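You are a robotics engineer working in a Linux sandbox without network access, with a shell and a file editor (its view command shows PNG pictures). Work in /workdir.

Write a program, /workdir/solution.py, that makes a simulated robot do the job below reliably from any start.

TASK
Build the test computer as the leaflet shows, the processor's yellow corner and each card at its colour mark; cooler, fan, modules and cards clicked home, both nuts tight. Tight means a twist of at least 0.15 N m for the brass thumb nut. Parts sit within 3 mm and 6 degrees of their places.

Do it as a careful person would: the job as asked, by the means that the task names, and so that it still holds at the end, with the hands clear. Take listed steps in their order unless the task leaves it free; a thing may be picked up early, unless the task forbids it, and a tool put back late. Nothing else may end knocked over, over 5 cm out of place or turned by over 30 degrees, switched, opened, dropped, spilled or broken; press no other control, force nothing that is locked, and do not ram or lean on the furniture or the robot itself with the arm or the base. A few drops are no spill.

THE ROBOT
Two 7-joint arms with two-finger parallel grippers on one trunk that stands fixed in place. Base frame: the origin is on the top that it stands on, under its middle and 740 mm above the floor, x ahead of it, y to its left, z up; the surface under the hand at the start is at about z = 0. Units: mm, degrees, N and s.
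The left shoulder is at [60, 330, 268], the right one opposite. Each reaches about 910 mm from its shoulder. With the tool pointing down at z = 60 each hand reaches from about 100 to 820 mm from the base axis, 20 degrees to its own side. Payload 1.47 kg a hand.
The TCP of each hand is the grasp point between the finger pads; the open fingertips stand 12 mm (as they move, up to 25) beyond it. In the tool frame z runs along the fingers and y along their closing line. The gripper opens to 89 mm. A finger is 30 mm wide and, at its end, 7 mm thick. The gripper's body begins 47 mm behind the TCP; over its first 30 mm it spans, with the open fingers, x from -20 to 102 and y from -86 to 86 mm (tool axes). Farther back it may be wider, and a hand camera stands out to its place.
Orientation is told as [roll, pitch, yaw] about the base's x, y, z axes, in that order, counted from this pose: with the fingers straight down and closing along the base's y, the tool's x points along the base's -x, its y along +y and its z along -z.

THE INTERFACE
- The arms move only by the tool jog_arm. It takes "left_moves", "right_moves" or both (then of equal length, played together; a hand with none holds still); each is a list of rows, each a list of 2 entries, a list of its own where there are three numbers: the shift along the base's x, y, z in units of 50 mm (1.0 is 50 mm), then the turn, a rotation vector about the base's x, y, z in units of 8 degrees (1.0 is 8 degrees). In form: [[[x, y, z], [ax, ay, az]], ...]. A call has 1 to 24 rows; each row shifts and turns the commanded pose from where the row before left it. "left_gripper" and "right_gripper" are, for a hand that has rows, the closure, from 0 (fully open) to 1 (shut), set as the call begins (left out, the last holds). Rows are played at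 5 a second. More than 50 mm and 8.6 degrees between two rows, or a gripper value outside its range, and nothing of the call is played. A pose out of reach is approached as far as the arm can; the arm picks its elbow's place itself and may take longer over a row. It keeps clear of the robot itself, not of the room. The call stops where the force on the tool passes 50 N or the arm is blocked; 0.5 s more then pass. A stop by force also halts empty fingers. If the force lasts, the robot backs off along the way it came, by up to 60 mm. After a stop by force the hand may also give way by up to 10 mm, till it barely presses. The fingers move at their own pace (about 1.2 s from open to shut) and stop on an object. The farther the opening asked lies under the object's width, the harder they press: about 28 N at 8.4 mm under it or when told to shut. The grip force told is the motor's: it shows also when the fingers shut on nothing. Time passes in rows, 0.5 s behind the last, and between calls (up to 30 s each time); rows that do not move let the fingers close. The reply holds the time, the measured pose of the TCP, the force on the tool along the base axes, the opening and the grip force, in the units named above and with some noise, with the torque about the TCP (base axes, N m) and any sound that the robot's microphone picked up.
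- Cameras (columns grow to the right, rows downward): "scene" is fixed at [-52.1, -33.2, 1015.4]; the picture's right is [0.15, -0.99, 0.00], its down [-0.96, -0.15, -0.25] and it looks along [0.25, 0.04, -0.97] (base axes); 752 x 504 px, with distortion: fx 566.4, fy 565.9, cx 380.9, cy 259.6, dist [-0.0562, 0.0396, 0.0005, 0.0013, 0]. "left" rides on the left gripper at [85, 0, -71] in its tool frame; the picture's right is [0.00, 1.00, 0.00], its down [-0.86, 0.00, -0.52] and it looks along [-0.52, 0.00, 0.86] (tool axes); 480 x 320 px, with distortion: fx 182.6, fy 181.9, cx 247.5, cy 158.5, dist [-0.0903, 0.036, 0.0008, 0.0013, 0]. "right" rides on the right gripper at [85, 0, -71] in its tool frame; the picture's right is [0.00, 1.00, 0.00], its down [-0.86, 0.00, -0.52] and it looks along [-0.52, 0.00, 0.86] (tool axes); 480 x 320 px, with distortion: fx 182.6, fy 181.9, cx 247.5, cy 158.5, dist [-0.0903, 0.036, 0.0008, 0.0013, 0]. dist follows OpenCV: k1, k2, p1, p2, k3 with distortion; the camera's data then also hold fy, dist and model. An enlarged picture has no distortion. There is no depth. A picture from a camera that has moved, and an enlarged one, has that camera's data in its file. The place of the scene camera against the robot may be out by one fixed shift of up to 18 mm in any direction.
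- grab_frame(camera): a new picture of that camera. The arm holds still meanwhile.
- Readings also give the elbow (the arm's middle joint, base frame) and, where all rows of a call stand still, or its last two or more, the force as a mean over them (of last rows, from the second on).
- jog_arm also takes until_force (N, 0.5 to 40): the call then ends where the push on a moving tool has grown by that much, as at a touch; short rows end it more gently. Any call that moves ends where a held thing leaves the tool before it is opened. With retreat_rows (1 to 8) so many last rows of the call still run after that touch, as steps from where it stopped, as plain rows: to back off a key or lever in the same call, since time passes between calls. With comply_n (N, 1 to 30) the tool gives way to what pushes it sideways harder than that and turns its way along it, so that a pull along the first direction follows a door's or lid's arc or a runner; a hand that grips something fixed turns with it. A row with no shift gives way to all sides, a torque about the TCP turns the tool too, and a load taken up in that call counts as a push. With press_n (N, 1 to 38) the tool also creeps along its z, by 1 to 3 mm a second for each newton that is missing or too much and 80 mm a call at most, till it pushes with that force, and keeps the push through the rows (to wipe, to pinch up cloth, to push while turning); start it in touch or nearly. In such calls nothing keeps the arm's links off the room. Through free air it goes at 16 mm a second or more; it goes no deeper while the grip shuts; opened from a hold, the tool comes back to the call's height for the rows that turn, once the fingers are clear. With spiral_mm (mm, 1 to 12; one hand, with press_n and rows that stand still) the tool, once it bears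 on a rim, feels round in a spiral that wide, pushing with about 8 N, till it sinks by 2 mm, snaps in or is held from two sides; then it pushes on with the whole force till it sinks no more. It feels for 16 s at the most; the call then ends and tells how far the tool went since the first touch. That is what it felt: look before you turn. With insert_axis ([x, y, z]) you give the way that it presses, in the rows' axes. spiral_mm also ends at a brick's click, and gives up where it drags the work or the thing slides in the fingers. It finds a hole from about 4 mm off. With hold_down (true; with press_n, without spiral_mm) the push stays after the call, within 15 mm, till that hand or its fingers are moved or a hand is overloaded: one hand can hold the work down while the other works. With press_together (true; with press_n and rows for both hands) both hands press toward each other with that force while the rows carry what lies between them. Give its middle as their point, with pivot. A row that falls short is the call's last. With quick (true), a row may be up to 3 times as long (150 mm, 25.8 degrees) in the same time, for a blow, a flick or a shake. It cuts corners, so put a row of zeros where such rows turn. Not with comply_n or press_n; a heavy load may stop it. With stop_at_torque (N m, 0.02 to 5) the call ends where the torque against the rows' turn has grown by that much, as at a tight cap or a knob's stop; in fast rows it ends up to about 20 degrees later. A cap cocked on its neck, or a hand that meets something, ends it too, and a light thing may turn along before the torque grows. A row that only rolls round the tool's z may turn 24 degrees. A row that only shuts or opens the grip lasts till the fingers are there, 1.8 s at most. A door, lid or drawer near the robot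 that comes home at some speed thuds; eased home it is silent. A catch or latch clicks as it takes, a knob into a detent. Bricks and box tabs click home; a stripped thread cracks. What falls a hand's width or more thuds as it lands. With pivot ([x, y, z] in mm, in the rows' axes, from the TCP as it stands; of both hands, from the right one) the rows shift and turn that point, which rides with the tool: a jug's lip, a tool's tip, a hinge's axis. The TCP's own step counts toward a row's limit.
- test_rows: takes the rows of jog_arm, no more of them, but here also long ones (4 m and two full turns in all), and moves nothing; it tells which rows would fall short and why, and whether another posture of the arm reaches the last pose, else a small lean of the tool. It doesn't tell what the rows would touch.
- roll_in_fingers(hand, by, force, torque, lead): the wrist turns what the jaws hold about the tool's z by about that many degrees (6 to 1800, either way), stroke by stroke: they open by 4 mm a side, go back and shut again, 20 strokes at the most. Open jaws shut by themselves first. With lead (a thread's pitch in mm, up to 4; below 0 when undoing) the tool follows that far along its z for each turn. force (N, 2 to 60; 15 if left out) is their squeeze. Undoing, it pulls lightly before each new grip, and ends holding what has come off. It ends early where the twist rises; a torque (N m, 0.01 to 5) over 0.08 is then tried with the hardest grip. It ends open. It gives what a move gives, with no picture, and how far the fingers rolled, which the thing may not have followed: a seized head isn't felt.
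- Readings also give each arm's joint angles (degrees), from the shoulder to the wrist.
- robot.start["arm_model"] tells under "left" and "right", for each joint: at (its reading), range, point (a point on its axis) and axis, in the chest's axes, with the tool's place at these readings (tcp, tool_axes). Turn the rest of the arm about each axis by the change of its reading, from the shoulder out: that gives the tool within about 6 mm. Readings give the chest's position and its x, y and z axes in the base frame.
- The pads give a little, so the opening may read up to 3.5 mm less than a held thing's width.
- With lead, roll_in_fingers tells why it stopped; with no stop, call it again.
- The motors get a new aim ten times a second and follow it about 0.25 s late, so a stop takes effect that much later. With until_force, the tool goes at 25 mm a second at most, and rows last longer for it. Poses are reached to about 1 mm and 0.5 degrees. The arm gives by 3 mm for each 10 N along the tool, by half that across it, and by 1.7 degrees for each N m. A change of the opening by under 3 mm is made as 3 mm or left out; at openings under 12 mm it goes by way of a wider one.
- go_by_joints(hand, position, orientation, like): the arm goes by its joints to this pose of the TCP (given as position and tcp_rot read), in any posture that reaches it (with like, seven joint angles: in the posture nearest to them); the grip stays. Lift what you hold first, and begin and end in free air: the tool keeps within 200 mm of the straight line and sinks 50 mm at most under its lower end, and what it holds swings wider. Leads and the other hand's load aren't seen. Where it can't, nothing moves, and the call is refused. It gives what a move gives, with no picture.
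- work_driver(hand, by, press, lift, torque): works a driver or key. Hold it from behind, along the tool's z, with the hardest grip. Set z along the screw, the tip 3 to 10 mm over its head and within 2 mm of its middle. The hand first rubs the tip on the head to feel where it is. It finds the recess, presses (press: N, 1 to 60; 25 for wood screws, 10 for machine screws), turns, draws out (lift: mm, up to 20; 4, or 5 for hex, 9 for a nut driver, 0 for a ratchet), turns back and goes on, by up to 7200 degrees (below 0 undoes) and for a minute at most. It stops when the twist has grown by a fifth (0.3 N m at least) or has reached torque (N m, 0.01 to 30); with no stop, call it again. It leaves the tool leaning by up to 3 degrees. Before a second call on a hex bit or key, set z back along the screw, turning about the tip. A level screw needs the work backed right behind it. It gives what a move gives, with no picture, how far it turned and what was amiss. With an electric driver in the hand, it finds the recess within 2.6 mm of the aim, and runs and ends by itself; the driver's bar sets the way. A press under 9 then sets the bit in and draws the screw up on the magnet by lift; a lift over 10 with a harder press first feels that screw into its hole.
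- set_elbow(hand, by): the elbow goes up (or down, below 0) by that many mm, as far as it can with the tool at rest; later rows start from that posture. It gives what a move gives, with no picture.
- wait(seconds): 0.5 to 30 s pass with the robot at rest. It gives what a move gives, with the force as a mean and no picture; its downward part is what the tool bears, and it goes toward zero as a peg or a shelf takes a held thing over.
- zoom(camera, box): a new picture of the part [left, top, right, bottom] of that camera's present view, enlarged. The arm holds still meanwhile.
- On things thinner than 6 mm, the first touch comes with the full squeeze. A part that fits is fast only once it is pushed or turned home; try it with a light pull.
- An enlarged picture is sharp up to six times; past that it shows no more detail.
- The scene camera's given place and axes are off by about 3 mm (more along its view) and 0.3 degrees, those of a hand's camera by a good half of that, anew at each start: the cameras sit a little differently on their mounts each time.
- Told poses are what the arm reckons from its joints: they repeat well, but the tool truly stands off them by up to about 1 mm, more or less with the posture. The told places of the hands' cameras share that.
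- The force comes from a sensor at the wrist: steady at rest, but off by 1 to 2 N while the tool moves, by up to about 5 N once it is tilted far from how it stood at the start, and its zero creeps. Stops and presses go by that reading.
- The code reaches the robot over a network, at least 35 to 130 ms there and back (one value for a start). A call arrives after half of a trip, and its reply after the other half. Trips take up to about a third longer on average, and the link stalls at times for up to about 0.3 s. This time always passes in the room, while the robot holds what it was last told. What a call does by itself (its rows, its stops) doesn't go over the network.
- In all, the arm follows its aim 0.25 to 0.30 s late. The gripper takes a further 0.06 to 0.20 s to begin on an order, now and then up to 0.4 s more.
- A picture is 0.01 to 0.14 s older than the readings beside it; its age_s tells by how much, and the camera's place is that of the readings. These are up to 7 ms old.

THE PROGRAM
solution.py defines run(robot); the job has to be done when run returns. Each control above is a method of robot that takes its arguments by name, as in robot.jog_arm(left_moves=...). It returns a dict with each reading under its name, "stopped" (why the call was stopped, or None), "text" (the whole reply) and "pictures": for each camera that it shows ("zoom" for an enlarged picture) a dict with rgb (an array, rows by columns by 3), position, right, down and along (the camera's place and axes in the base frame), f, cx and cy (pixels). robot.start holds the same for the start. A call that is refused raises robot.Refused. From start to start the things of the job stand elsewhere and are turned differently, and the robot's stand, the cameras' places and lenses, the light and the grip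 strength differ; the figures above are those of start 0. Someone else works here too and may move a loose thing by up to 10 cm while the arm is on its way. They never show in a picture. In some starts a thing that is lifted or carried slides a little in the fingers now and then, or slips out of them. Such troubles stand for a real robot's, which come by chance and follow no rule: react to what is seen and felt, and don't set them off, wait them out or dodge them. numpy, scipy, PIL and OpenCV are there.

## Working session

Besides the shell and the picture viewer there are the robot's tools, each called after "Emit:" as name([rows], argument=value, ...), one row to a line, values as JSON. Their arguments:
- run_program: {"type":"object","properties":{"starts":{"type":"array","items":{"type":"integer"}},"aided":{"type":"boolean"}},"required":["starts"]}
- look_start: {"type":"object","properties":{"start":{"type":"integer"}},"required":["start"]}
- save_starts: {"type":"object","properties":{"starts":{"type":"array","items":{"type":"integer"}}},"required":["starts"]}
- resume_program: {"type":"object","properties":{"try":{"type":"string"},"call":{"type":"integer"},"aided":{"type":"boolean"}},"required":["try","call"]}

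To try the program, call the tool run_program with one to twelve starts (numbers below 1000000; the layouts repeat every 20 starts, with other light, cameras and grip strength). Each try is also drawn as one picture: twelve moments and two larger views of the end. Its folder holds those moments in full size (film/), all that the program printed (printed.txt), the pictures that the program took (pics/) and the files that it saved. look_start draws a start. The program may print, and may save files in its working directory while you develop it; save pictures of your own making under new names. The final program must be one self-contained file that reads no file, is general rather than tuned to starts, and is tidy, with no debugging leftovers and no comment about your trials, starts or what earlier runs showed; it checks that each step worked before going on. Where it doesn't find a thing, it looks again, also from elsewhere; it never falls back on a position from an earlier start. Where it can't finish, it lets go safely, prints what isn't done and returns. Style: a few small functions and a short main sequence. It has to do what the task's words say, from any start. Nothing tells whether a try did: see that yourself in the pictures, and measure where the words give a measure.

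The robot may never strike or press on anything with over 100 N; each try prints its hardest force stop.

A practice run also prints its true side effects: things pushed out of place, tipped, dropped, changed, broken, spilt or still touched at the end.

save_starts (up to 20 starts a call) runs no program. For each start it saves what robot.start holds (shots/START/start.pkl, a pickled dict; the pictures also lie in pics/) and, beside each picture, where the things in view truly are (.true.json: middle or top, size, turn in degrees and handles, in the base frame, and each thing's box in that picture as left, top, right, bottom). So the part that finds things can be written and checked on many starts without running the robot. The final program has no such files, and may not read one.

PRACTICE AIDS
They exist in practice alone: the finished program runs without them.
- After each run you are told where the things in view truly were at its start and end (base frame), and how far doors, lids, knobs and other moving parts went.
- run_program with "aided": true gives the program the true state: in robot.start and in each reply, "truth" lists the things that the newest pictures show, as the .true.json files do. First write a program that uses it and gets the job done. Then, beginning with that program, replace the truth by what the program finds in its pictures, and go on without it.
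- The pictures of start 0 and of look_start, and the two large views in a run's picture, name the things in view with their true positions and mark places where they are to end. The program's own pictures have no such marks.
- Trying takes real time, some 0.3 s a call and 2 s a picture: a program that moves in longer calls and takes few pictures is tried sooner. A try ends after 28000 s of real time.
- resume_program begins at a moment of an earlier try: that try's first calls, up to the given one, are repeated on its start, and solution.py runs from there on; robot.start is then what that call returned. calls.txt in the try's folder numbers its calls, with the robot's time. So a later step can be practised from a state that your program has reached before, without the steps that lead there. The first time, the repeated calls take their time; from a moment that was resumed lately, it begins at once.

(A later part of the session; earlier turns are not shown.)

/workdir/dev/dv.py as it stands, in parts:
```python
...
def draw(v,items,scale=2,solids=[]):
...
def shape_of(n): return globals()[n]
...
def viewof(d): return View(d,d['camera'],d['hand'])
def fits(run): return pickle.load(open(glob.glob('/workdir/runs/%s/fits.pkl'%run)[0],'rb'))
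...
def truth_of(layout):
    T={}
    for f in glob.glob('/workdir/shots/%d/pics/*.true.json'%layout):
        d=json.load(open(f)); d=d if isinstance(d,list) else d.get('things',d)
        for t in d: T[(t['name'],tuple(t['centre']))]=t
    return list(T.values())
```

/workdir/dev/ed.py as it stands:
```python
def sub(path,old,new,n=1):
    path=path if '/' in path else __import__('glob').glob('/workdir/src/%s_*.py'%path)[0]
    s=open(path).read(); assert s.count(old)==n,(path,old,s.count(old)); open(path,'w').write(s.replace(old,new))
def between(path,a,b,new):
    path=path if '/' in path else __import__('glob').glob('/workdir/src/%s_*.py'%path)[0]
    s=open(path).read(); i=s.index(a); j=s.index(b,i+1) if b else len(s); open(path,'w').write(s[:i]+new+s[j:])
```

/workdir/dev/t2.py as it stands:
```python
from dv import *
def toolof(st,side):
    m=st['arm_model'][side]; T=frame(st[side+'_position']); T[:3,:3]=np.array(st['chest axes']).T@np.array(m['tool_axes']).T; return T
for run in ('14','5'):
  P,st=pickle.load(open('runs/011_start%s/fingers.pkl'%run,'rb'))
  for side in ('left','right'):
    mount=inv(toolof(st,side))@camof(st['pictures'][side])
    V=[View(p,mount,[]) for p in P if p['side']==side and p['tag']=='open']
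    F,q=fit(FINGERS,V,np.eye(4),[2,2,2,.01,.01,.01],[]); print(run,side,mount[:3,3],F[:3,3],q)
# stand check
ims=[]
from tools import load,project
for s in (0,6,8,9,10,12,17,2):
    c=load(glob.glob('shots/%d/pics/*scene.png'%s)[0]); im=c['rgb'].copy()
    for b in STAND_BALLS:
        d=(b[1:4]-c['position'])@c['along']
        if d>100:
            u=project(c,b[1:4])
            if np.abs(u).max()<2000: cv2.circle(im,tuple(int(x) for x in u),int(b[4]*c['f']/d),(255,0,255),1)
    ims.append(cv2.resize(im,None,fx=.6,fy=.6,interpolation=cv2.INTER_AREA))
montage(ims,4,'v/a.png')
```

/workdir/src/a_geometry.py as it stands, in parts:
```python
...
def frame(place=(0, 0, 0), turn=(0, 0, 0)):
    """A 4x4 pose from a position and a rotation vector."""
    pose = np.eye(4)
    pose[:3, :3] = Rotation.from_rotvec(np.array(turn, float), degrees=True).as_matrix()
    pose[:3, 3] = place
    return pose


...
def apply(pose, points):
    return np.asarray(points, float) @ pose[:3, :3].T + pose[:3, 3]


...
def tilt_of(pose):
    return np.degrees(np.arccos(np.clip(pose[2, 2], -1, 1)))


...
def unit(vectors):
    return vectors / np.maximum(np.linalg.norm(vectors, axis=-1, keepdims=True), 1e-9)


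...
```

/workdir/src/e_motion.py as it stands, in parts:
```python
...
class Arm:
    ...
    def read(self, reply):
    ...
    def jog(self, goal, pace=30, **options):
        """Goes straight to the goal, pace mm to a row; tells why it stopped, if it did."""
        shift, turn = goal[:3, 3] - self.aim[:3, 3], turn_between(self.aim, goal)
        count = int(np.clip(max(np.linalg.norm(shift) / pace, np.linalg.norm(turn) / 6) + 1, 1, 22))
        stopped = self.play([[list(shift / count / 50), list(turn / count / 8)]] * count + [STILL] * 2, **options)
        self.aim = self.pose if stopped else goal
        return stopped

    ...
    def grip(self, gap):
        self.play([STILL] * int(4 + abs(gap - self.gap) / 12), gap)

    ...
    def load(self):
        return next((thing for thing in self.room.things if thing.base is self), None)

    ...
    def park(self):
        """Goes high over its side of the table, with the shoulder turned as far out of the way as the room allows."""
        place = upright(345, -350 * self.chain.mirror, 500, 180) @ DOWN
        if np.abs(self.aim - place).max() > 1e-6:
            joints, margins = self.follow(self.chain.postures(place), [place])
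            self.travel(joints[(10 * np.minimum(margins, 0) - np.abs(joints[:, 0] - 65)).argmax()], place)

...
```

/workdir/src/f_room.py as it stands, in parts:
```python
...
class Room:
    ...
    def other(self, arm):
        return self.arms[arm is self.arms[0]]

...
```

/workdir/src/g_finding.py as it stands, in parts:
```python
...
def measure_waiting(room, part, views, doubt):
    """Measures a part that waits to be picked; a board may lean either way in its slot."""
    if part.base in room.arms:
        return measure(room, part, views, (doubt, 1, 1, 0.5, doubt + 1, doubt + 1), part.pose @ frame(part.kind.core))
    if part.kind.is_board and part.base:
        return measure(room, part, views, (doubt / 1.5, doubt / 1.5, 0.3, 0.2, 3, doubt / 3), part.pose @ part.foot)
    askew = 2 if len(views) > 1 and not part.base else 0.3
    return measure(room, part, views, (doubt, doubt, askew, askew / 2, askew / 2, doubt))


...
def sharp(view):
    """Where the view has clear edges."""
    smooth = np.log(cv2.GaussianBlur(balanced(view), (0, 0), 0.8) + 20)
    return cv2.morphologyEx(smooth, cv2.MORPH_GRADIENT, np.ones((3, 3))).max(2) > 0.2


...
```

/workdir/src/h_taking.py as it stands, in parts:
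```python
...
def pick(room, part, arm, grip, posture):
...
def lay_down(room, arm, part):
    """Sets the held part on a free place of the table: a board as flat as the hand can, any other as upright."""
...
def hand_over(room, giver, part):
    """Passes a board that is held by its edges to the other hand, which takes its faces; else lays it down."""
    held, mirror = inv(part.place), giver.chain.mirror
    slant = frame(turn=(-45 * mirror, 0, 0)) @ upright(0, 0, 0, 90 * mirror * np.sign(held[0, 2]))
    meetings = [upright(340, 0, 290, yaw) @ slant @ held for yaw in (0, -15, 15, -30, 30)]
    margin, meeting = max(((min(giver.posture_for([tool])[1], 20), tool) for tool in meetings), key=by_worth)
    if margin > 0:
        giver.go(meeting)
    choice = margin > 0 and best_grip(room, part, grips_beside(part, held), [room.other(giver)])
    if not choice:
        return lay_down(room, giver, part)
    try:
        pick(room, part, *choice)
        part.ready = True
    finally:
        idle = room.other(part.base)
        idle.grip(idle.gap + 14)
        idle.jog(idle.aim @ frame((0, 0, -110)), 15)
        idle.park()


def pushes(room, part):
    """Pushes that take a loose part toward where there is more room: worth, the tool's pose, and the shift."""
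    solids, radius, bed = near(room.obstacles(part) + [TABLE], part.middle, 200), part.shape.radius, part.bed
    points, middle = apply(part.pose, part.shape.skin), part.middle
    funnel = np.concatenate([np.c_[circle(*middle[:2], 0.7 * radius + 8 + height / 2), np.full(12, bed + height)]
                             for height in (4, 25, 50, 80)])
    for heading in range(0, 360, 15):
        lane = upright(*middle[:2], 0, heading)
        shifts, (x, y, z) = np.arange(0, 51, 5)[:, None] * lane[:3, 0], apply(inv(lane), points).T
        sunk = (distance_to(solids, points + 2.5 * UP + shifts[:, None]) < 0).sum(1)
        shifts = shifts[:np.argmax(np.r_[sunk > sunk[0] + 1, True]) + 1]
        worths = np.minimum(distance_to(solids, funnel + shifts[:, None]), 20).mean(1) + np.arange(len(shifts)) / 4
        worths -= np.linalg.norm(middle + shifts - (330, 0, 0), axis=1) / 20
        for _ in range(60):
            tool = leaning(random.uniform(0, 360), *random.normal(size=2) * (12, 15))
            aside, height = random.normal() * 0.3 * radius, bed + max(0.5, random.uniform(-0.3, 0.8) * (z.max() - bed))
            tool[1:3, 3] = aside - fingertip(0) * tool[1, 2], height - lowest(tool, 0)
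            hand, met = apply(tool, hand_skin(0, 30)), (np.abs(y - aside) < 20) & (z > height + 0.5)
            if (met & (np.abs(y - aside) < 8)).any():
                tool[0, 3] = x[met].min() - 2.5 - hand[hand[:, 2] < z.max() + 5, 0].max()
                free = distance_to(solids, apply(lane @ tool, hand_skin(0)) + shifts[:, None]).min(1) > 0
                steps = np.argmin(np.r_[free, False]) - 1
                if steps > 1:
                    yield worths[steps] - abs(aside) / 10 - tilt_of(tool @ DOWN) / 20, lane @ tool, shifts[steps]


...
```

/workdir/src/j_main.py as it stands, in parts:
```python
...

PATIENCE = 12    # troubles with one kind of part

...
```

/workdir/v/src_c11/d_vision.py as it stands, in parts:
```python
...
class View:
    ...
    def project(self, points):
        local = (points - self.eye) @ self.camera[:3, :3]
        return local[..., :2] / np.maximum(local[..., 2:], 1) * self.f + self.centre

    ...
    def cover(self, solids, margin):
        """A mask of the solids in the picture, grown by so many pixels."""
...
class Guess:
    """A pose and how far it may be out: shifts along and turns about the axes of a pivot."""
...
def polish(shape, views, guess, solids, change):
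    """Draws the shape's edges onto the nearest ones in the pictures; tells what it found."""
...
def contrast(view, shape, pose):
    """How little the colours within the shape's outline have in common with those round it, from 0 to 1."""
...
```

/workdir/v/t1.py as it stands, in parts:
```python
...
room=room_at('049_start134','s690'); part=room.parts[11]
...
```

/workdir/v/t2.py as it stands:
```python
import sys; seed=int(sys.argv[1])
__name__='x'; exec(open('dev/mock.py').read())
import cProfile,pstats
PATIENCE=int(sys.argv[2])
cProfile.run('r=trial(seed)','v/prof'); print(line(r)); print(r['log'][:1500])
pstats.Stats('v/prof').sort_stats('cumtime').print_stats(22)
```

```bash
cd /workdir && export PYTHONPATH=$PYTHONPATH:dev && python3 - <<'E'
from ed import *
between('h','''    try:
        pick(room, part, *choice)
        part.ready = True
''','def pushes','''    try:
        pick(room, part, *choice)
        part.ready = True
    except Trouble as trouble:
        print(f'{part.name}: {trouble}')
    idle = room.other(part.base)
    idle.grip(idle.gap + 14)
    idle.jog(idle.aim @ frame((0, 0, -110)), 15)
    idle.park()
    if not part.ready:
        lay_down(room, giver, part)


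''')
sub('g','(doubt, 1, 1, 0.5, doubt + 1, doubt + 1)','(doubt, 1, 1, 0.5, doubt + 1, 2 * doubt)')
sub('j','PATIENCE = 12','PATIENCE = 20')
E
(timeout 400 python3 v/t2.py 6002 2 > v/t2.out 2>&1 &)
cat > dev/c1.py <<'E'
exec(open('dev/dv.py').read())
SH={'PROCESSOR':'processor','COOLER':'processor cooler','FAN':'cooler fan','REGULATOR':'regulator','MEMORY':'memory','CARD':'card','BAR':'clamp bar','NUT':'nut'}
R=[]
for p in sorted(glob.glob('runs/04[5-9]*/fits.pkl')):
    for i,f in enumerate(pickle.load(open(p,'rb'))):
        if 'place' not in f: continue
        sh=shape_of(f['name']); mid=apply(f['pose'],sh.middle); v=viewof(f['views'][0])
        T=[t for t in f.get('truth') or [] if SH[f['name']] in t['name'] and 'holder' not in t['name'] and (f['name']!='PROCESSOR' or t['name']=='processor')]
        d=min([np.linalg.norm(np.cross(np.array(t.get('centre',t.get('top')))-v.eye,unit(mid-v.eye))) for t in T],default=999)
        m=v.cover([(f['pose'],sh.boxes)],-1)
        R.append(dict(run=p[5:-9],i=i,name=f['name'],w=f['share'],d=d,n=len(f['views']),mid=mid,tilt=tilt_of(f['pose']),px=v.rgb[m],med=np.median(v.rgb,(0,1)),f=f))
pickle.dump(R,open('v/recs.pkl','wb'))
for n in SH:
    for ok in (1,0):
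        print(n,'TRUE' if ok else 'FALSE',' '.join('%.2f%s'%(r['w'],'*'*(r['n']>1)) for r in sorted(R,key=lambda r:r['w']) if r['name']==n and (r['d']<12)==ok and (ok or r['w']>.1)))
E
python3 dev/c1.py
```

```text
PROCESSOR TRUE 0.29 0.70 0.73 0.77* 0.81*
PROCESSOR FALSE 0.10 0.10 0.10 0.10 0.10* 0.11 0.11 0.11 0.11 0.11 0.11* 0.11* 0.11 0.11 0.12 0.12 0.12 0.12 0.12 0.12 0.12 0.12 0.12 0.12 0.12* 0.12 0.12 0.12 0.12 0.13 0.13 0.13 0.13 0.13 0.14 0.14 0.14 0.15 0.15 0.15 0.16* 0.16 0.16 0.16* 0.17 0.17 0.17 0.18 0.19 0.19 0.19 0.19 0.20 0.22 0.24 0.29 0.30 0.30 0.31 0.36
COOLER TRUE 0.10 0.12* 0.14 0.16* 0.19 0.23 0.26 0.27 0.28* 0.31* 0.41
COOLER FALSE 0.11 0.11 0.12 0.15 0.15 0.15
FAN TRUE 0.19* 0.23 0.53 0.55* 0.63* 0.64 0.68 0.70 0.71* 0.78*
FAN FALSE 0.11 0.11 0.12 0.12 0.12 0.13 0.14 0.14 0.15* 0.15 0.15 0.19 0.27
REGULATOR TRUE 0.59 0.62 0.62* 0.64* 0.65 0.71*
REGULATOR FALSE 
MEMORY TRUE 0.34* 0.38* 0.49* 0.50* 0.51* 0.52* 0.52* 0.54* 0.54* 0.55* 0.55* 0.57* 0.58* 0.59 0.59* 0.60* 0.61 0.62 0.62 0.66* 0.66* 0.66 0.67* 0.67* 0.68* 0.68* 0.70*
MEMORY FALSE 0.24* 0.53*
CARD TRUE 0.63* 0.69* 0.76 0.76
CARD FALSE 
BAR TRUE 0.63 0.65 0.67 0.69 0.76 0.76* 0.78 0.78 0.78 0.79 0.79 0.79 0.84* 0.84* 0.86* 0.86* 0.87* 0.87* 0.87* 0.87* 0.87* 0.88* 0.88* 0.89 0.90* 0.92
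BAR FALSE 
NUT TRUE 0.31 0.31 0.33 0.35 0.42 0.42 0.45 0.45 0.46 0.50 0.52 0.53 0.57 0.62 0.66 0.68 0.70 0.71 0.72 0.73* 0.73* 0.74 0.74* 0.74 0.75* 0.75 0.76 0.77 0.77 0.77 0.77 0.77 0.77 0.78 0.78* 0.78* 0.78* 0.78* 0.79* 0.79* 0.79* 0.79* 0.79* 0.79* 0.80* 0.80 0.80* 0.80* 0.81* 0.81 0.81* 0.81* 0.81 0.82* 0.82* 0.82 0.82 0.83* 0.83* 0.83* 0.83 0.83* 0.83* 0.83* 0.83* 0.83 0.84* 0.84* 0.84 0.84* 0.84* 0.84* 0.84* 0.84* 0.85* 0.85* 0.85 0.85* 0.85 0.85* 0.86 0.86* 0.86* 0.86* 0.86 0.86 0.86 0.87 0.87 0.87* 0.87 0.87* 0.87* 0.87* 0.87* 0.88 0.88* 0.88* 0.89 0.89 0.89 0.89 0.89 0.89 0.89 0.89* 0.90* 0.90 0.91 0.91 0.91* 0.91* 0.91 0.91* 0.92 0.92* 0.92 0.92* 0.92 0.92* 0.93* 0.93 0.93 0.93 0.93 0.93 0.93* 0.93 0.94* 0.94 0.94 0.96* 0.98*
NUT FALSE 0.11 0.13 0.14 0.14 0.18
```

```bash
cd /workdir && export PYTHONPATH=$PYTHONPATH:dev && cat > dev/c2.py <<'E'
exec(open('dev/dv.py').read())
R=pickle.load(open('v/recs.pkl','rb')); ims=[]
for n in ('PROCESSOR','COOLER','FAN','REGULATOR','MEMORY','CARD','BAR','NUT'):
    for ok in (1,0):
        rs=[r for r in sorted(R,key=lambda r:-r['w']) if r['name']==n and (r['d']<12)==ok and (ok or r['w']>.1)]
        rs=rs[-5:] if ok and n in('PROCESSOR','COOLER','FAN') else rs[-3:] if ok and n=='NUT' else rs[-1:] if ok else rs[:5] if n=='PROCESSOR' else rs[:2]
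        for r in rs:
            f=r['f']; v=viewof(f['views'][0]); sh=shape_of(n); im=draw(v,[(sh,f['pose'])],1); c=v.project(r['mid']).round().astype(int); h=int(sh.radius*v.f/np.linalg.norm(r['mid']-v.eye)*1.4)+8
            im=cv2.resize(cv2.getRectSubPix(im,(2*h,2*h),tuple(map(float,c))),(170,170))
            cv2.putText(im,'%s %s %.2f'%(n[:3],'T' if ok else 'F',r['w']),(2,14),0,.5,(255,0,0) if not ok else (0,0,255),2); ims.append(im)
while len(ims)%8: ims.append(ims[0]*0)
cv2.imwrite('v/a.png',np.vstack([np.hstack(ims[k:k+8]) for k in range(0,len(ims),8)])[...,::-1])
E
python3 dev/c2.py; cat v/t2.out | cut -c1-150 | head -60
```

```text
 6002 card L11 lift  card(-56,4,52) t21             BAD c33 p40 9s !2 {'card': 12} card(-55,4,52) t22 card: the left hand met something
  * pick left tilt 20.7 tool tilt 20.7 mid [-6.1 -6.7 40.3]
card: the left hand met something
  * pick left tilt 21.1 tool tilt 21.1 mid [ 6.2  6.7 40.3]
card: the left hand met something

Sat Dec 26 00:04:37 2026    v/prof

         3341257 function calls (3331352 primitive calls) in 9.414 seconds

   Ordered by: cumulative time
   List reduced from 416 to 22 due to restriction <22>

   ncalls  tottime  percall  cumtime  percall filename:lineno(function)
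      164    0.005    0.000    4.619    0.028 <string>:790(posture_for)
        2    0.003    0.001    4.178    2.089 <string>:1428(best_grip)
      459    0.798    0.002    3.933    0.009 <string>:377(solve)
       68    0.002    0.000    3.541    0.052 <string>:1041(approach)
      169    0.019    0.000    2.595    0.015 <string>:393(postures)
     1041    0.561    0.001    2.348    0.002 <string>:82(distance_to)
      9/3    0.000    0.000    2.179    0.726 <string>:106(go_by_joints)
      131    0.015    0.000    2.178    0.017 <string>:780(follow)
      251    0.001    0.000    2.170    0.009 {built-in method builtins.max}
     11/2    0.000    0.000    2.149    1.074 <string>:679(call)
       98    0.008    0.000    2.123    0.022 <string>:1346(choices)
    89093    1.972    0.000    1.972    0.000 {method 'reduce' of 'numpy.ufunc' objects}
     1569    0.010    0.000    1.527    0.001 <string>:66(tick)
     1569    1.500    0.001    1.500    0.001 {built-in method mujoco._functions.mj_step}
      126    0.026    0.000    1.400    0.011 <string>:1027(hand_room)
        1    0.000    0.000    1.079    1.079 <string>:831(travel)
     10/3    0.003    0.000    1.071    0.357 <string>:70(held_by)
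    20093    0.013    0.000    1.065    0.000 {method 'max' of 'numpy.ndarray' objects}
      273    0.018    0.000    0.846    0.003 <string>:769(margins)
        4    0.006    0.001    0.799    0.200 <string>:1247(put_at_rest)
     8525    0.472    0.000    0.758    0.000 <string>:361(links)
```

View /workdir/v/a.png

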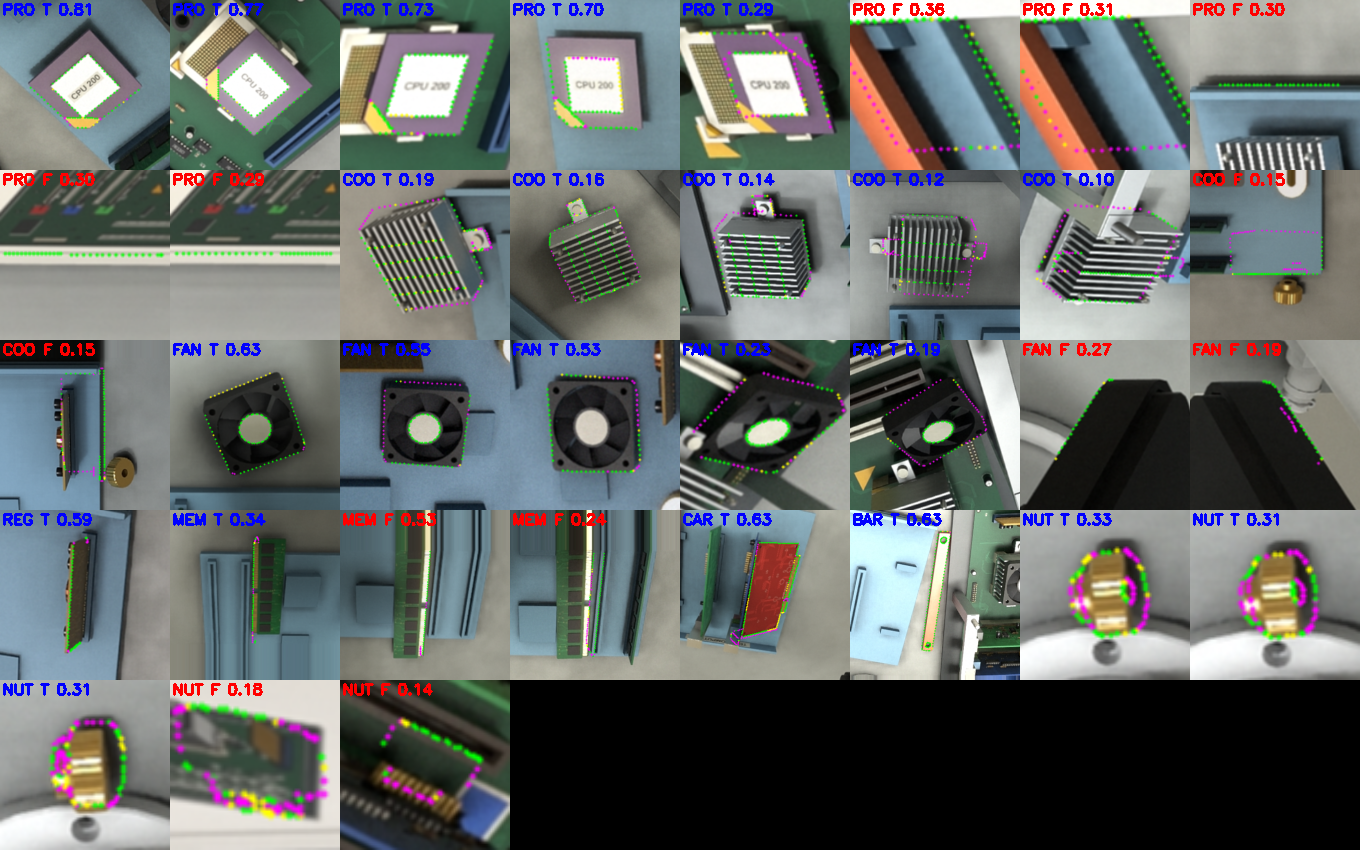

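```bash
cd /workdir && export PYTHONPATH=$PYTHONPATH:dev && cat > dev/c3.py <<'E'
exec(open('dev/dv.py').read())
R=pickle.load(open('v/recs.pkl','rb')); ims=[]
for n in ('PROCESSOR','COOLER','FAN','NUT'):
    for ok in (1,0):
        rs=[r for r in sorted(R,key=lambda r:-r['w']) if r['name']==n and (r['d']<12)==ok and (ok or r['w']>.05)]
        rs=rs[-11:] if ok else rs[:10]
        print(n,ok)
        for r in rs:
            f=r['f']; V=[viewof(d) for d in f['views']]; sh=shape_of(n); p=f['pose']
            m=polish(sh,V,Guess(p,p,[.01]*6),f['solids'],np.zeros(6)); v=V[0]; mask=v.cover([(p,sh.boxes)],-1)
            h,s,val=cv2.split(cv2.cvtColor(v.rgb,cv2.COLOR_RGB2HSV))
            print('  %s:%d w%.2f sh%.2f le%.2f c%.2f'%(r['run'][:3],r['i'],r['w'],m.share,m.least,contrast(v,sh,p)),'hue',np.percentile(h[mask],(25,50,75)).round(),'sat',np.percentile(s[mask],(25,50,75)),'val',np.percentile(val[mask],(25,50,75)).round(),'sharp %.2f'%sharp(v)[mask].mean(),r['mid'].round())
E
python3 dev/c3.py
```

```text
PROCESSOR 1
  048:62 w0.81 sh0.93 le0.90 c0.95 hue [ 60. 311. 322.] sat [0.02 0.13 0.15] val [132. 141. 254.] sharp 0.19 [ 326. -214.   23.]
  048:58 w0.77 sh0.95 le0.91 c0.92 hue [  0. 293. 300.] sat [0.   0.1  0.14] val [153. 173. 255.] sharp 0.15 [322.   0.  29.]
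  048:57 w0.73 sh0.98 le0.87 c0.90 hue [ 30. 290. 293.] sat [0.   0.15 0.18] val [145. 155. 255.] sharp 0.22 [322.  -2.  24.]
  048:61 w0.70 sh0.93 le0.79 c0.91 hue [ 44.  60. 330.] sat [0.02 0.08 0.11] val [157. 170. 252.] sharp 0.14 [ 323. -211.   13.]
  048:56 w0.29 sh0.73 le0.47 c0.74 hue [ 46.  60. 296.] sat [0.04 0.19 0.22] val [129. 135. 253.] sharp 0.40 [321.   5.  30.]
PROCESSOR 0
  048:140 w0.36 sh0.89 le0.71 c0.72 hue [ 19. 200. 202.] sat [0.29 0.31 0.49] val [ 80. 102. 174.] sharp 0.37 [342. 270.  12.]
  048:80 w0.31 sh0.84 le0.64 c0.72 hue [ 18. 199. 201.] sat [0.29 0.31 0.6 ] val [ 80. 109. 177.] sharp 0.35 [342. 269.  15.]
  048:178 w0.30 sh1.00 le0.00 c0.84 hue [ 60. 100. 190.] sat [0.09 0.11 0.15] val [37. 44. 57.] sharp 0.56 [ 400. -162.   37.]
  048:98 w0.30 sh1.00 le0.00 c0.84 hue [41. 41. 43.] sat [0.08 0.09 0.09] val [219. 223. 225.] sharp 0.00 [479.  30.  37.]
  048:219 w0.29 sh1.00 le0.00 c0.83 hue [41. 41. 43.] sat [0.08 0.08 0.09] val [221. 225. 227.] sharp 0.00 [479.  31.  36.]
  048:176 w0.24 sh0.69 le0.56 c0.68 hue [ 84. 125. 135.] sat [0.11 0.18 0.23] val [64. 66. 81.] sharp 0.48 [500.  45.  32.]
  048:75 w0.22 sh1.00 le0.00 c0.71 hue [43. 47. 56.] sat [0.06 0.07 0.09] val [241. 255. 255.] sharp 0.10 [480.  33.  30.]
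  048:76 w0.20 sh1.00 le0.00 c0.69 hue [43. 45. 47.] sat [0.08 0.08 0.09] val [236. 242. 248.] sharp 0.14 [479.  19.  32.]
  048:99 w0.19 sh1.00 le0.00 c0.67 hue [43. 45. 47.] sat [0.08 0.08 0.09] val [215. 233. 239.] sharp 0.17 [479.  13.  31.]
  048:180 w0.19 sh0.65 le0.42 c0.62 hue [ 47. 106. 136.] sat [0.11 0.18 0.29] val [75. 82. 96.] sharp 0.62 [504. 183.  28.]
COOLER 1
  048:66 w0.41 sh0.81 le0.52 c0.78 hue [135. 180. 202.] sat [0.01 0.06 0.11] val [ 46.  87. 216.] sharp 0.80 [ 408. -209.   33.]
  048:58 w0.31 sh0.85 le0.60 c0.65 hue [34. 38. 40.] sat [0.06 0.1  0.12] val [ 58. 109. 199.] sharp 0.81 [ 399. -143.   28.]
  048:67 w0.28 sh0.81 le0.51 c0.67 hue [ 90. 120. 190.] sat [0.03 0.06 0.13] val [ 28.  60. 138.] sharp 0.80 [ 407. -208.   35.]
  048:38 w0.27 sh0.78 le0.45 c0.66 hue [45. 55. 60.] sat [0.03 0.07 0.1 ] val [ 53. 102. 190.] sharp 0.83 [ 313. -101.   26.]
  048:38 w0.26 sh0.85 le0.59 c0.60 hue [60. 75. 90.] sat [0.03 0.04 0.06] val [ 51. 116. 135.] sharp 0.71 [ 402. -145.   30.]
  048:41 w0.23 sh0.78 le0.43 c0.61 hue [55. 60. 67.] sat [0.06 0.07 0.11] val [ 84. 115. 178.] sharp 0.45 [319. -90.  26.]
  048:40 w0.19 sh0.70 le0.31 c0.66 hue [36. 40. 48.] sat [0.06 0.1  0.14] val [ 69.  95. 153.] sharp 0.77 [ 403. -146.   31.]
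  048:75 w0.16 sh0.84 le0.56 c0.43 hue [45. 51. 60.] sat [0.09 0.11 0.13] val [ 41.  81. 118.] sharp 0.66 [ 311. -101.   23.]
  049:41 w0.14 sh0.76 le0.57 c0.46 hue [180. 195. 204.] sat [0.04 0.05 0.09] val [ 50.  88. 156.] sharp 0.74 [ 167. -111.   47.]
  049:62 w0.12 sh0.54 le0.30 c0.48 hue [120. 150. 180.] sat [0.02 0.03 0.05] val [ 46.  68. 110.] sharp 0.59 [ 161. -102.   24.]
  049:44 w0.10 sh0.54 le0.27 c0.54 hue [150. 170. 180.] sat [0.03 0.05 0.08] val [ 51. 115. 156.] sharp 0.78 [156. -97.  28.]
COOLER 0
  048:41 w0.15 sh0.60 le0.01 c0.56 hue [195. 197. 197.] sat [0.22 0.22 0.23] val [141. 143. 145.] sharp 0.04 [ 251. -319.   46.]
  049:42 w0.15 sh0.77 le0.02 c0.55 hue [200. 205. 206.] sat [0.31 0.33 0.35] val [ 58.  95. 142.] sharp 0.25 [ 309. -338.   48.]
  048:40 w0.15 sh0.63 le0.02 c0.54 hue [160. 195. 197.] sat [0.24 0.25 0.26] val [141. 152. 158.] sharp 0.16 [ 251. -333.   45.]
  049:43 w0.12 sh0.61 le0.01 c0.47 hue [203. 204. 205.] sat [0.31 0.34 0.35] val [151. 161. 174.] sharp 0.15 [ 190. -335.   51.]
  049:46 w0.11 sh0.48 le0.01 c0.51 hue [60. 60. 80.] sat [0.06 0.09 0.11] val [30. 33. 42.] sharp 0.06 [ 115. -395.   47.]
  048:39 w0.11 sh0.59 le0.01 c0.51 hue [194. 196. 197.] sat [0.18 0.21 0.22] val [155. 162. 164.] sharp 0.10 [ 276. -340.   49.]
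  049:45 w0.09 sh0.61 le0.01 c0.49 hue [199. 203. 203.] sat [0.28 0.35 0.36] val [ 76. 161. 178.] sharp 0.29 [ 342. -163.   50.]
  048:39 w0.06 sh0.60 le0.01 c0.40 hue [ 60. 194. 196.] sat [0.15 0.23 0.25] val [155. 170. 247.] sharp 0.24 [ 281. -356.   49.]
  049:40 w0.06 sh0.47 le0.14 c0.45 hue [204. 205. 205.] sat [0.32 0.32 0.32] val [154. 168. 179.] sharp 0.10 [ 333. -280.   47.]
  048:42 w0.06 sh0.43 le0.08 c0.46 hue [ 52.  60. 120.] sat [0.07 0.08 0.37] val [ 92. 130. 137.] sharp 0.34 [ 224. -258.   42.]
FAN 1
  049:73 w0.78 sh0.93 le0.88 c0.91 hue [ 60. 180. 210.] sat [0.03 0.06 0.1 ] val [23. 37. 48.] sharp 0.29 [ 265. -109.    5.]
  046:65 w0.71 sh0.95 le0.90 c0.86 hue [ 20.  40. 240.] sat [0.04 0.07 0.13] val [19. 35. 48.] sharp 0.29 [352. -14.   6.]
  048:38 w0.70 sh0.83 le0.70 c0.95 hue [ 96. 120. 180.] sat [0.03 0.04 0.05] val [39. 60. 87.] sharp 0.45 [272. -70.  13.]
  049:39 w0.68 sh0.98 le0.92 c0.85 hue [180. 200. 216.] sat [0.03 0.05 0.1 ] val [33. 51. 98.] sharp 0.46 [ 268. -110.   10.]
  046:39 w0.64 sh0.84 le0.65 c0.93 hue [ 20.  41. 240.] sat [0.03 0.05 0.08] val [30. 54. 77.] sharp 0.43 [350. -19.  11.]
  048:61 w0.63 sh0.94 le0.88 c0.83 hue [ 60.  60. 100.] sat [0.04 0.06 0.12] val [21. 31. 43.] sharp 0.24 [267. -63.   5.]
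  049:74 w0.55 sh0.75 le0.65 c0.86 hue [ 42. 207. 266.] sat [0.04 0.08 0.12] val [29. 42. 63.] sharp 0.39 [ 355. -276.   18.]
  049:73 w0.53 sh0.71 le0.64 c0.97 hue [ 44. 210. 270.] sat [0.04 0.08 0.12] val [32. 46. 74.] sharp 0.44 [ 359. -279.   38.]
  048:95 w0.23 sh0.72 le0.58 c0.64 hue [ 54. 105. 180.] sat [0.04 0.07 0.12] val [25. 36. 52.] sharp 0.49 [247. -38.  28.]
  048:99 w0.19 sh0.60 le0.55 c0.60 hue [ 60. 120. 180.] sat [0.04 0.07 0.11] val [17. 29. 41.] sharp 0.37 [246. -36.  29.]
FAN 0
  048:120 w0.27 sh0.80 le0.34 c0.72 hue [40. 48. 60.] sat [0.14 0.17 0.2 ] val [19. 20. 22.] sharp 0.10 [149. 229.  45.]
  048:209 w0.19 sh0.65 le0.18 c0.68 hue [60. 60. 80.] sat [0.08 0.09 0.12] val [24. 25. 26.] sharp 0.06 [ -33. -303.   43.]
  048:94 w0.15 sh0.66 le0.28 c0.57 hue [ 60.  75. 125.] sat [0.11 0.18 0.32] val [39. 62. 78.] sharp 0.45 [228.  -6.  40.]
  048:208 w0.15 sh0.76 le0.23 c0.61 hue [45. 60. 80.] sat [0.08 0.12 0.15] val [18. 22. 23.] sharp 0.05 [ -29. -293.   50.]
  048:192 w0.15 sh0.72 le0.12 c0.64 hue [ 44. 201. 203.] sat [0.31 0.33 0.57] val [ 41.  65. 104.] sharp 0.28 [ 433. -326.    4.]
  048:184 w0.14 sh0.77 le0.00 c0.60 hue [ 80. 200. 202.] sat [0.14 0.31 0.33] val [ 40. 105. 136.] sharp 0.35 [ 451. -163.   49.]
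  048:152 w0.14 sh0.61 le0.48 c0.54 hue [200. 202. 203.] sat [0.31 0.33 0.34] val [ 78. 127. 144.] sharp 0.23 [ 442. -156.   42.]
  048:137 w0.13 sh0.57 le0.44 c0.54 hue [200. 202. 203.] sat [0.31 0.33 0.34] val [ 74. 122. 137.] sharp 0.23 [ 442. -157.   41.]
  048:93 w0.12 sh0.64 le0.26 c0.54 hue [150. 165. 180.] sat [0.04 0.06 0.09] val [33. 45. 60.] sharp 0.29 [234. -78.  40.]
  048:169 w0.12 sh0.58 le0.43 c0.54 hue [200. 202. 203.] sat [0.31 0.33 0.34] val [ 79. 130. 147.] sharp 0.22 [ 442. -157.   41.]
NUT 1
  049:192 w0.52 sh0.57 le0.00 c0.96 hue [39. 40. 41.] sat [0.43 0.54 0.61] val [128. 141. 189.] sharp 0.72 [ 140. -328.   21.]
  048:38 w0.50 sh0.55 le0.28 c1.00 hue [37. 38. 39.] sat [0.56 0.62 0.66] val [115. 136. 167.] sharp 0.62 [ 171. -311.   17.]
  049:217 w0.46 sh0.47 le0.01 c0.94 hue [39. 39. 41.] sat [0.4  0.54 0.6 ] val [135. 148. 197.] sharp 0.72 [ 140. -328.   21.]
  049:213 w0.45 sh0.53 le0.04 c0.95 hue [39. 39. 41.] sat [0.42 0.54 0.61] val [134. 149. 192.] sharp 0.74 [ 139. -329.   19.]
  049:169 w0.45 sh0.52 le0.04 c0.97 hue [38. 39. 41.] sat [0.44 0.56 0.61] val [120. 135. 176.] sharp 0.73 [ 138. -329.   18.]
  049:188 w0.42 sh0.41 le0.00 c0.95 hue [39. 40. 42.] sat [0.43 0.55 0.61] val [140. 156. 210.] sharp 0.70 [ 139. -328.   20.]
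  049:203 w0.42 sh0.38 le0.00 c0.96 hue [39. 40. 42.] sat [0.45 0.55 0.6 ] val [129. 146. 190.] sharp 0.69 [ 139. -328.   20.]
  049:181 w0.35 sh0.43 le0.08 c0.93 hue [38. 39. 41.] sat [0.41 0.54 0.6 ] val [128. 142. 184.] sharp 0.73 [ 138. -329.   19.]
  049:173 w0.33 sh0.49 le0.34 c0.87 hue [38. 39. 43.] sat [0.26 0.5  0.58] val [100. 141. 177.] sharp 0.73 [ 140. -330.   20.]
  049:196 w0.31 sh0.45 le0.31 c0.86 hue [38. 40. 43.] sat [0.26 0.5  0.58] val [ 98. 143. 179.] sharp 0.72 [ 140. -330.   20.]
  049:207 w0.31 sh0.49 le0.35 c0.86 hue [38. 39. 43.] sat [0.22 0.47 0.58] val [ 72. 139. 172.] sharp 0.73 [ 142. -330.   21.]
NUT 0
  048:177 w0.18 sh0.49 le0.20 c0.73 hue [ 54. 105. 138.] sat [0.06 0.09 0.23] val [ 72.  80. 100.] sharp 0.48 [437.  44.  22.]
  046:145 w0.14 sh0.52 le0.01 c0.67 hue [ 40. 105. 120.] sat [0.2  0.24 0.31] val [40. 54. 71.] sharp 0.61 [200.  82.  22.]
  049:174 w0.14 sh0.69 le0.00 c0.54 hue [ 90. 201. 205.] sat [0.07 0.31 0.36] val [ 34.  58. 136.] sharp 0.40 [ 396. -189.   11.]
  046:43 w0.13 sh0.72 le0.00 c0.50 hue [120. 203. 205.] sat [0.08 0.34 0.36] val [ 42.  94. 139.] sharp 0.42 [ 401. -106.   12.]
  046:148 w0.11 sh0.55 le0.01 c0.51 hue [43. 45. 47.] sat [0.11 0.12 0.13] val [225. 230. 232.] sharp 0.07 [490. 268.  19.]
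  048:176 w0.10 sh0.43 le0.16 c0.57 hue [ 69.  96. 115.] sat [0.07 0.09 0.12] val [109. 125. 143.] sharp 0.25 [436. 176.  20.]
  049:39 w0.10 sh0.57 le0.07 c0.51 hue [75. 80. 90.] sat [0.04 0.05 0.08] val [ 35.  98. 114.] sharp 0.26 [ 408. -162.   19.]
  046:144 w0.09 sh0.42 le0.25 c0.52 hue [44. 60. 76.] sat [0.16 0.18 0.19] val [120. 133. 150.] sharp 0.20 [491. 208.  22.]
  049:208 w0.09 sh0.57 le0.11 c0.50 hue [36. 45. 60.] sat [0.11 0.13 0.16] val [27. 37. 48.] sharp 0.10 [ 473. -578.   23.]
  049:198 w0.09 sh0.61 le0.11 c0.49 hue [36. 43. 50.] sat [0.11 0.14 0.16] val [27. 36. 48.] sharp 0.09 [ 471. -578.   24.]
```

```bash
cd /workdir && export PYTHONPATH=$PYTHONPATH:dev && python3 - <<'E'
exec(open('dev/dv.py').read())
for l in range(20):
    T=truth_of(l); ys=sorted((t.get('centre',t.get('top'))[1],t['name'][:12]) for t in T)
    print(l,ys[:2],[ (round(t['centre'][0]),round(t['centre'][1])) for t in T if 'nut' in t['name']])
E
python3 dev/w1.py 049_start134:s192 2>&1 | tail -3; python3 - <<'E'
import pickle
print(list(pickle.load(open('/workdir/runs/049_start134/cp.pkl','rb'))))
E
cat dev/w1.py
```

```text
0 [(-365.0, 'brass thumb '), (-327.0, 'brass thumb ')] [(262, -365), (203, -327)]
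1 [(-312.0, 'brass thumb '), (-277.0, 'brass thumb ')] [(302, -312), (253, -277)]
2 [(-351.0, 'brass thumb '), (-350.0, 'brass thumb ')] [(244, -350), (300, -351)]
3 [(-362.0, 'brass thumb '), (-333.0, 'brass thumb ')] [(363, -362), (296, -333)]
4 [(-330.0, 'brass thumb '), (-325.0, 'brass thumb ')] [(206, -325), (298, -330)]
5 [(-312.0, 'brass thumb '), (-277.0, 'brass thumb ')] [(166, -312), (253, -277)]
6 [(-289.0, 'brass thumb '), (-287.0, 'brass thumb ')] [(196, -287), (252, -289)]
7 [(-247.0, 'brass thumb '), (-237.0, 'brass thumb ')] [(210, -237), (274, -247)]
8 [(-359.0, 'brass thumb '), (-321.0, 'regulator mo')] [(320, -359)]
9 [(-430.0, 'regulator mo'), (-425.0, 'brass thumb ')] [(421, -395), (292, -425)]
10 [(-372.0, 'brass thumb '), (-320.0, 'regulator mo')] [(251, -372)]
11 [(-364.0, 'brass thumb '), (-327.0, 'brass thumb ')] [(254, -364), (303, -327)]
12 [(-253.0, 'brass thumb '), (-250.0, 'regulator mo')] [(185, -234), (227, -253)]
13 [(-286.0, 'regulator mo'), (-277.0, 'brass thumb ')] [(169, -268), (224, -277)]
14 [(-309.0, 'brass thumb '), (-290.0, 'brass thumb ')] [(318, -309), (213, -290)]
15 [(-342.0, 'brass thumb '), (-342.0, 'brass thumb ')] [(247, -342), (292, -342)]
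16 [(-359.0, 'brass thumb '), (-327.0, 'brass thumb ')] [(372, -359), (303, -327)]
17 [(-362.0, 'brass thumb '), (-359.0, 'brass thumb ')] [(328, -362), (243, -359)]
18 [(-358.0, 'brass thumb '), (-358.0, 'brass thumb ')] [(216, -358), (455, -358)]
19 [(-368.0, 'brass thumb '), (-339.0, 'brass thumb ')] [(262, -339), (393, -368)]
    CP=pickle.load(open('/workdir/runs/%s/cp.pkl'%run,'rb'))[key]
       ~~~~~~~~~~~~~~~~~~~~~~~~~~~~~~~~~~~~~~~~~~~~~~~~~~~~~^^^^^
KeyError: 's192'
['wide10', 's27', 0, 'wide29', 1, 'wide69', 2, 'wide105', 3, 'wide173', 4, 'wide212', 5, 'wide253', 'wide286', 's295', 6, 'wide322', 7, 'wide360', 8, 'wide398', 9, 'wide443', 'wide464', 's470', 'wide481', 10, 'wide531', 11, 'wide664', 'wide686', 's690', 'wide699', 's703', 'wide714', 's722', 'wide731', 's738', 'wide747', 's751', 'wide761', 's765', 'wide775', 's782', 'wide792', 's796', 'wide806', 's812', 'wide823', 's827', 'wide834', 's838']
from dv import *
ims=[]
for spec in sys.argv[1:]:
    run,key=spec.split(':'); cp=pickle.load(open('runs/%s/cp.pkl'%run,'rb')); room=room_at(run,key); n=int(key[1:])
    W=sorted(int(k[4:]) for k in cp if str(k).startswith('wide')); now=max(w for w in W if w<=n); bef=[w for w in W if w<now]
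    print(W)
    for side in 'left','right':
        v=viewof(cp['wide%d'%now][side]); b=viewof(cp['wide%d'%bef[-1]][side]) if bef else None
        im=cv2.resize(v.rgb.astype(np.uint8),None,fx=2,fy=2,interpolation=cv2.INTER_CUBIC)
        m=cv2.resize(unexplained(room,v,b),None,fx=2,fy=2,interpolation=cv2.INTER_NEAREST)
        cv2.drawContours(im,cv2.findContours(m,cv2.RETR_LIST,cv2.CHAIN_APPROX_SIMPLE)[0],-1,(255,0,255),1)
        print(side,[(p[:2].round().tolist(),round(r)) for p,r in suspects(room,v,b)]); ims.append(im)
montage(ims,2,'v/a.png')
```

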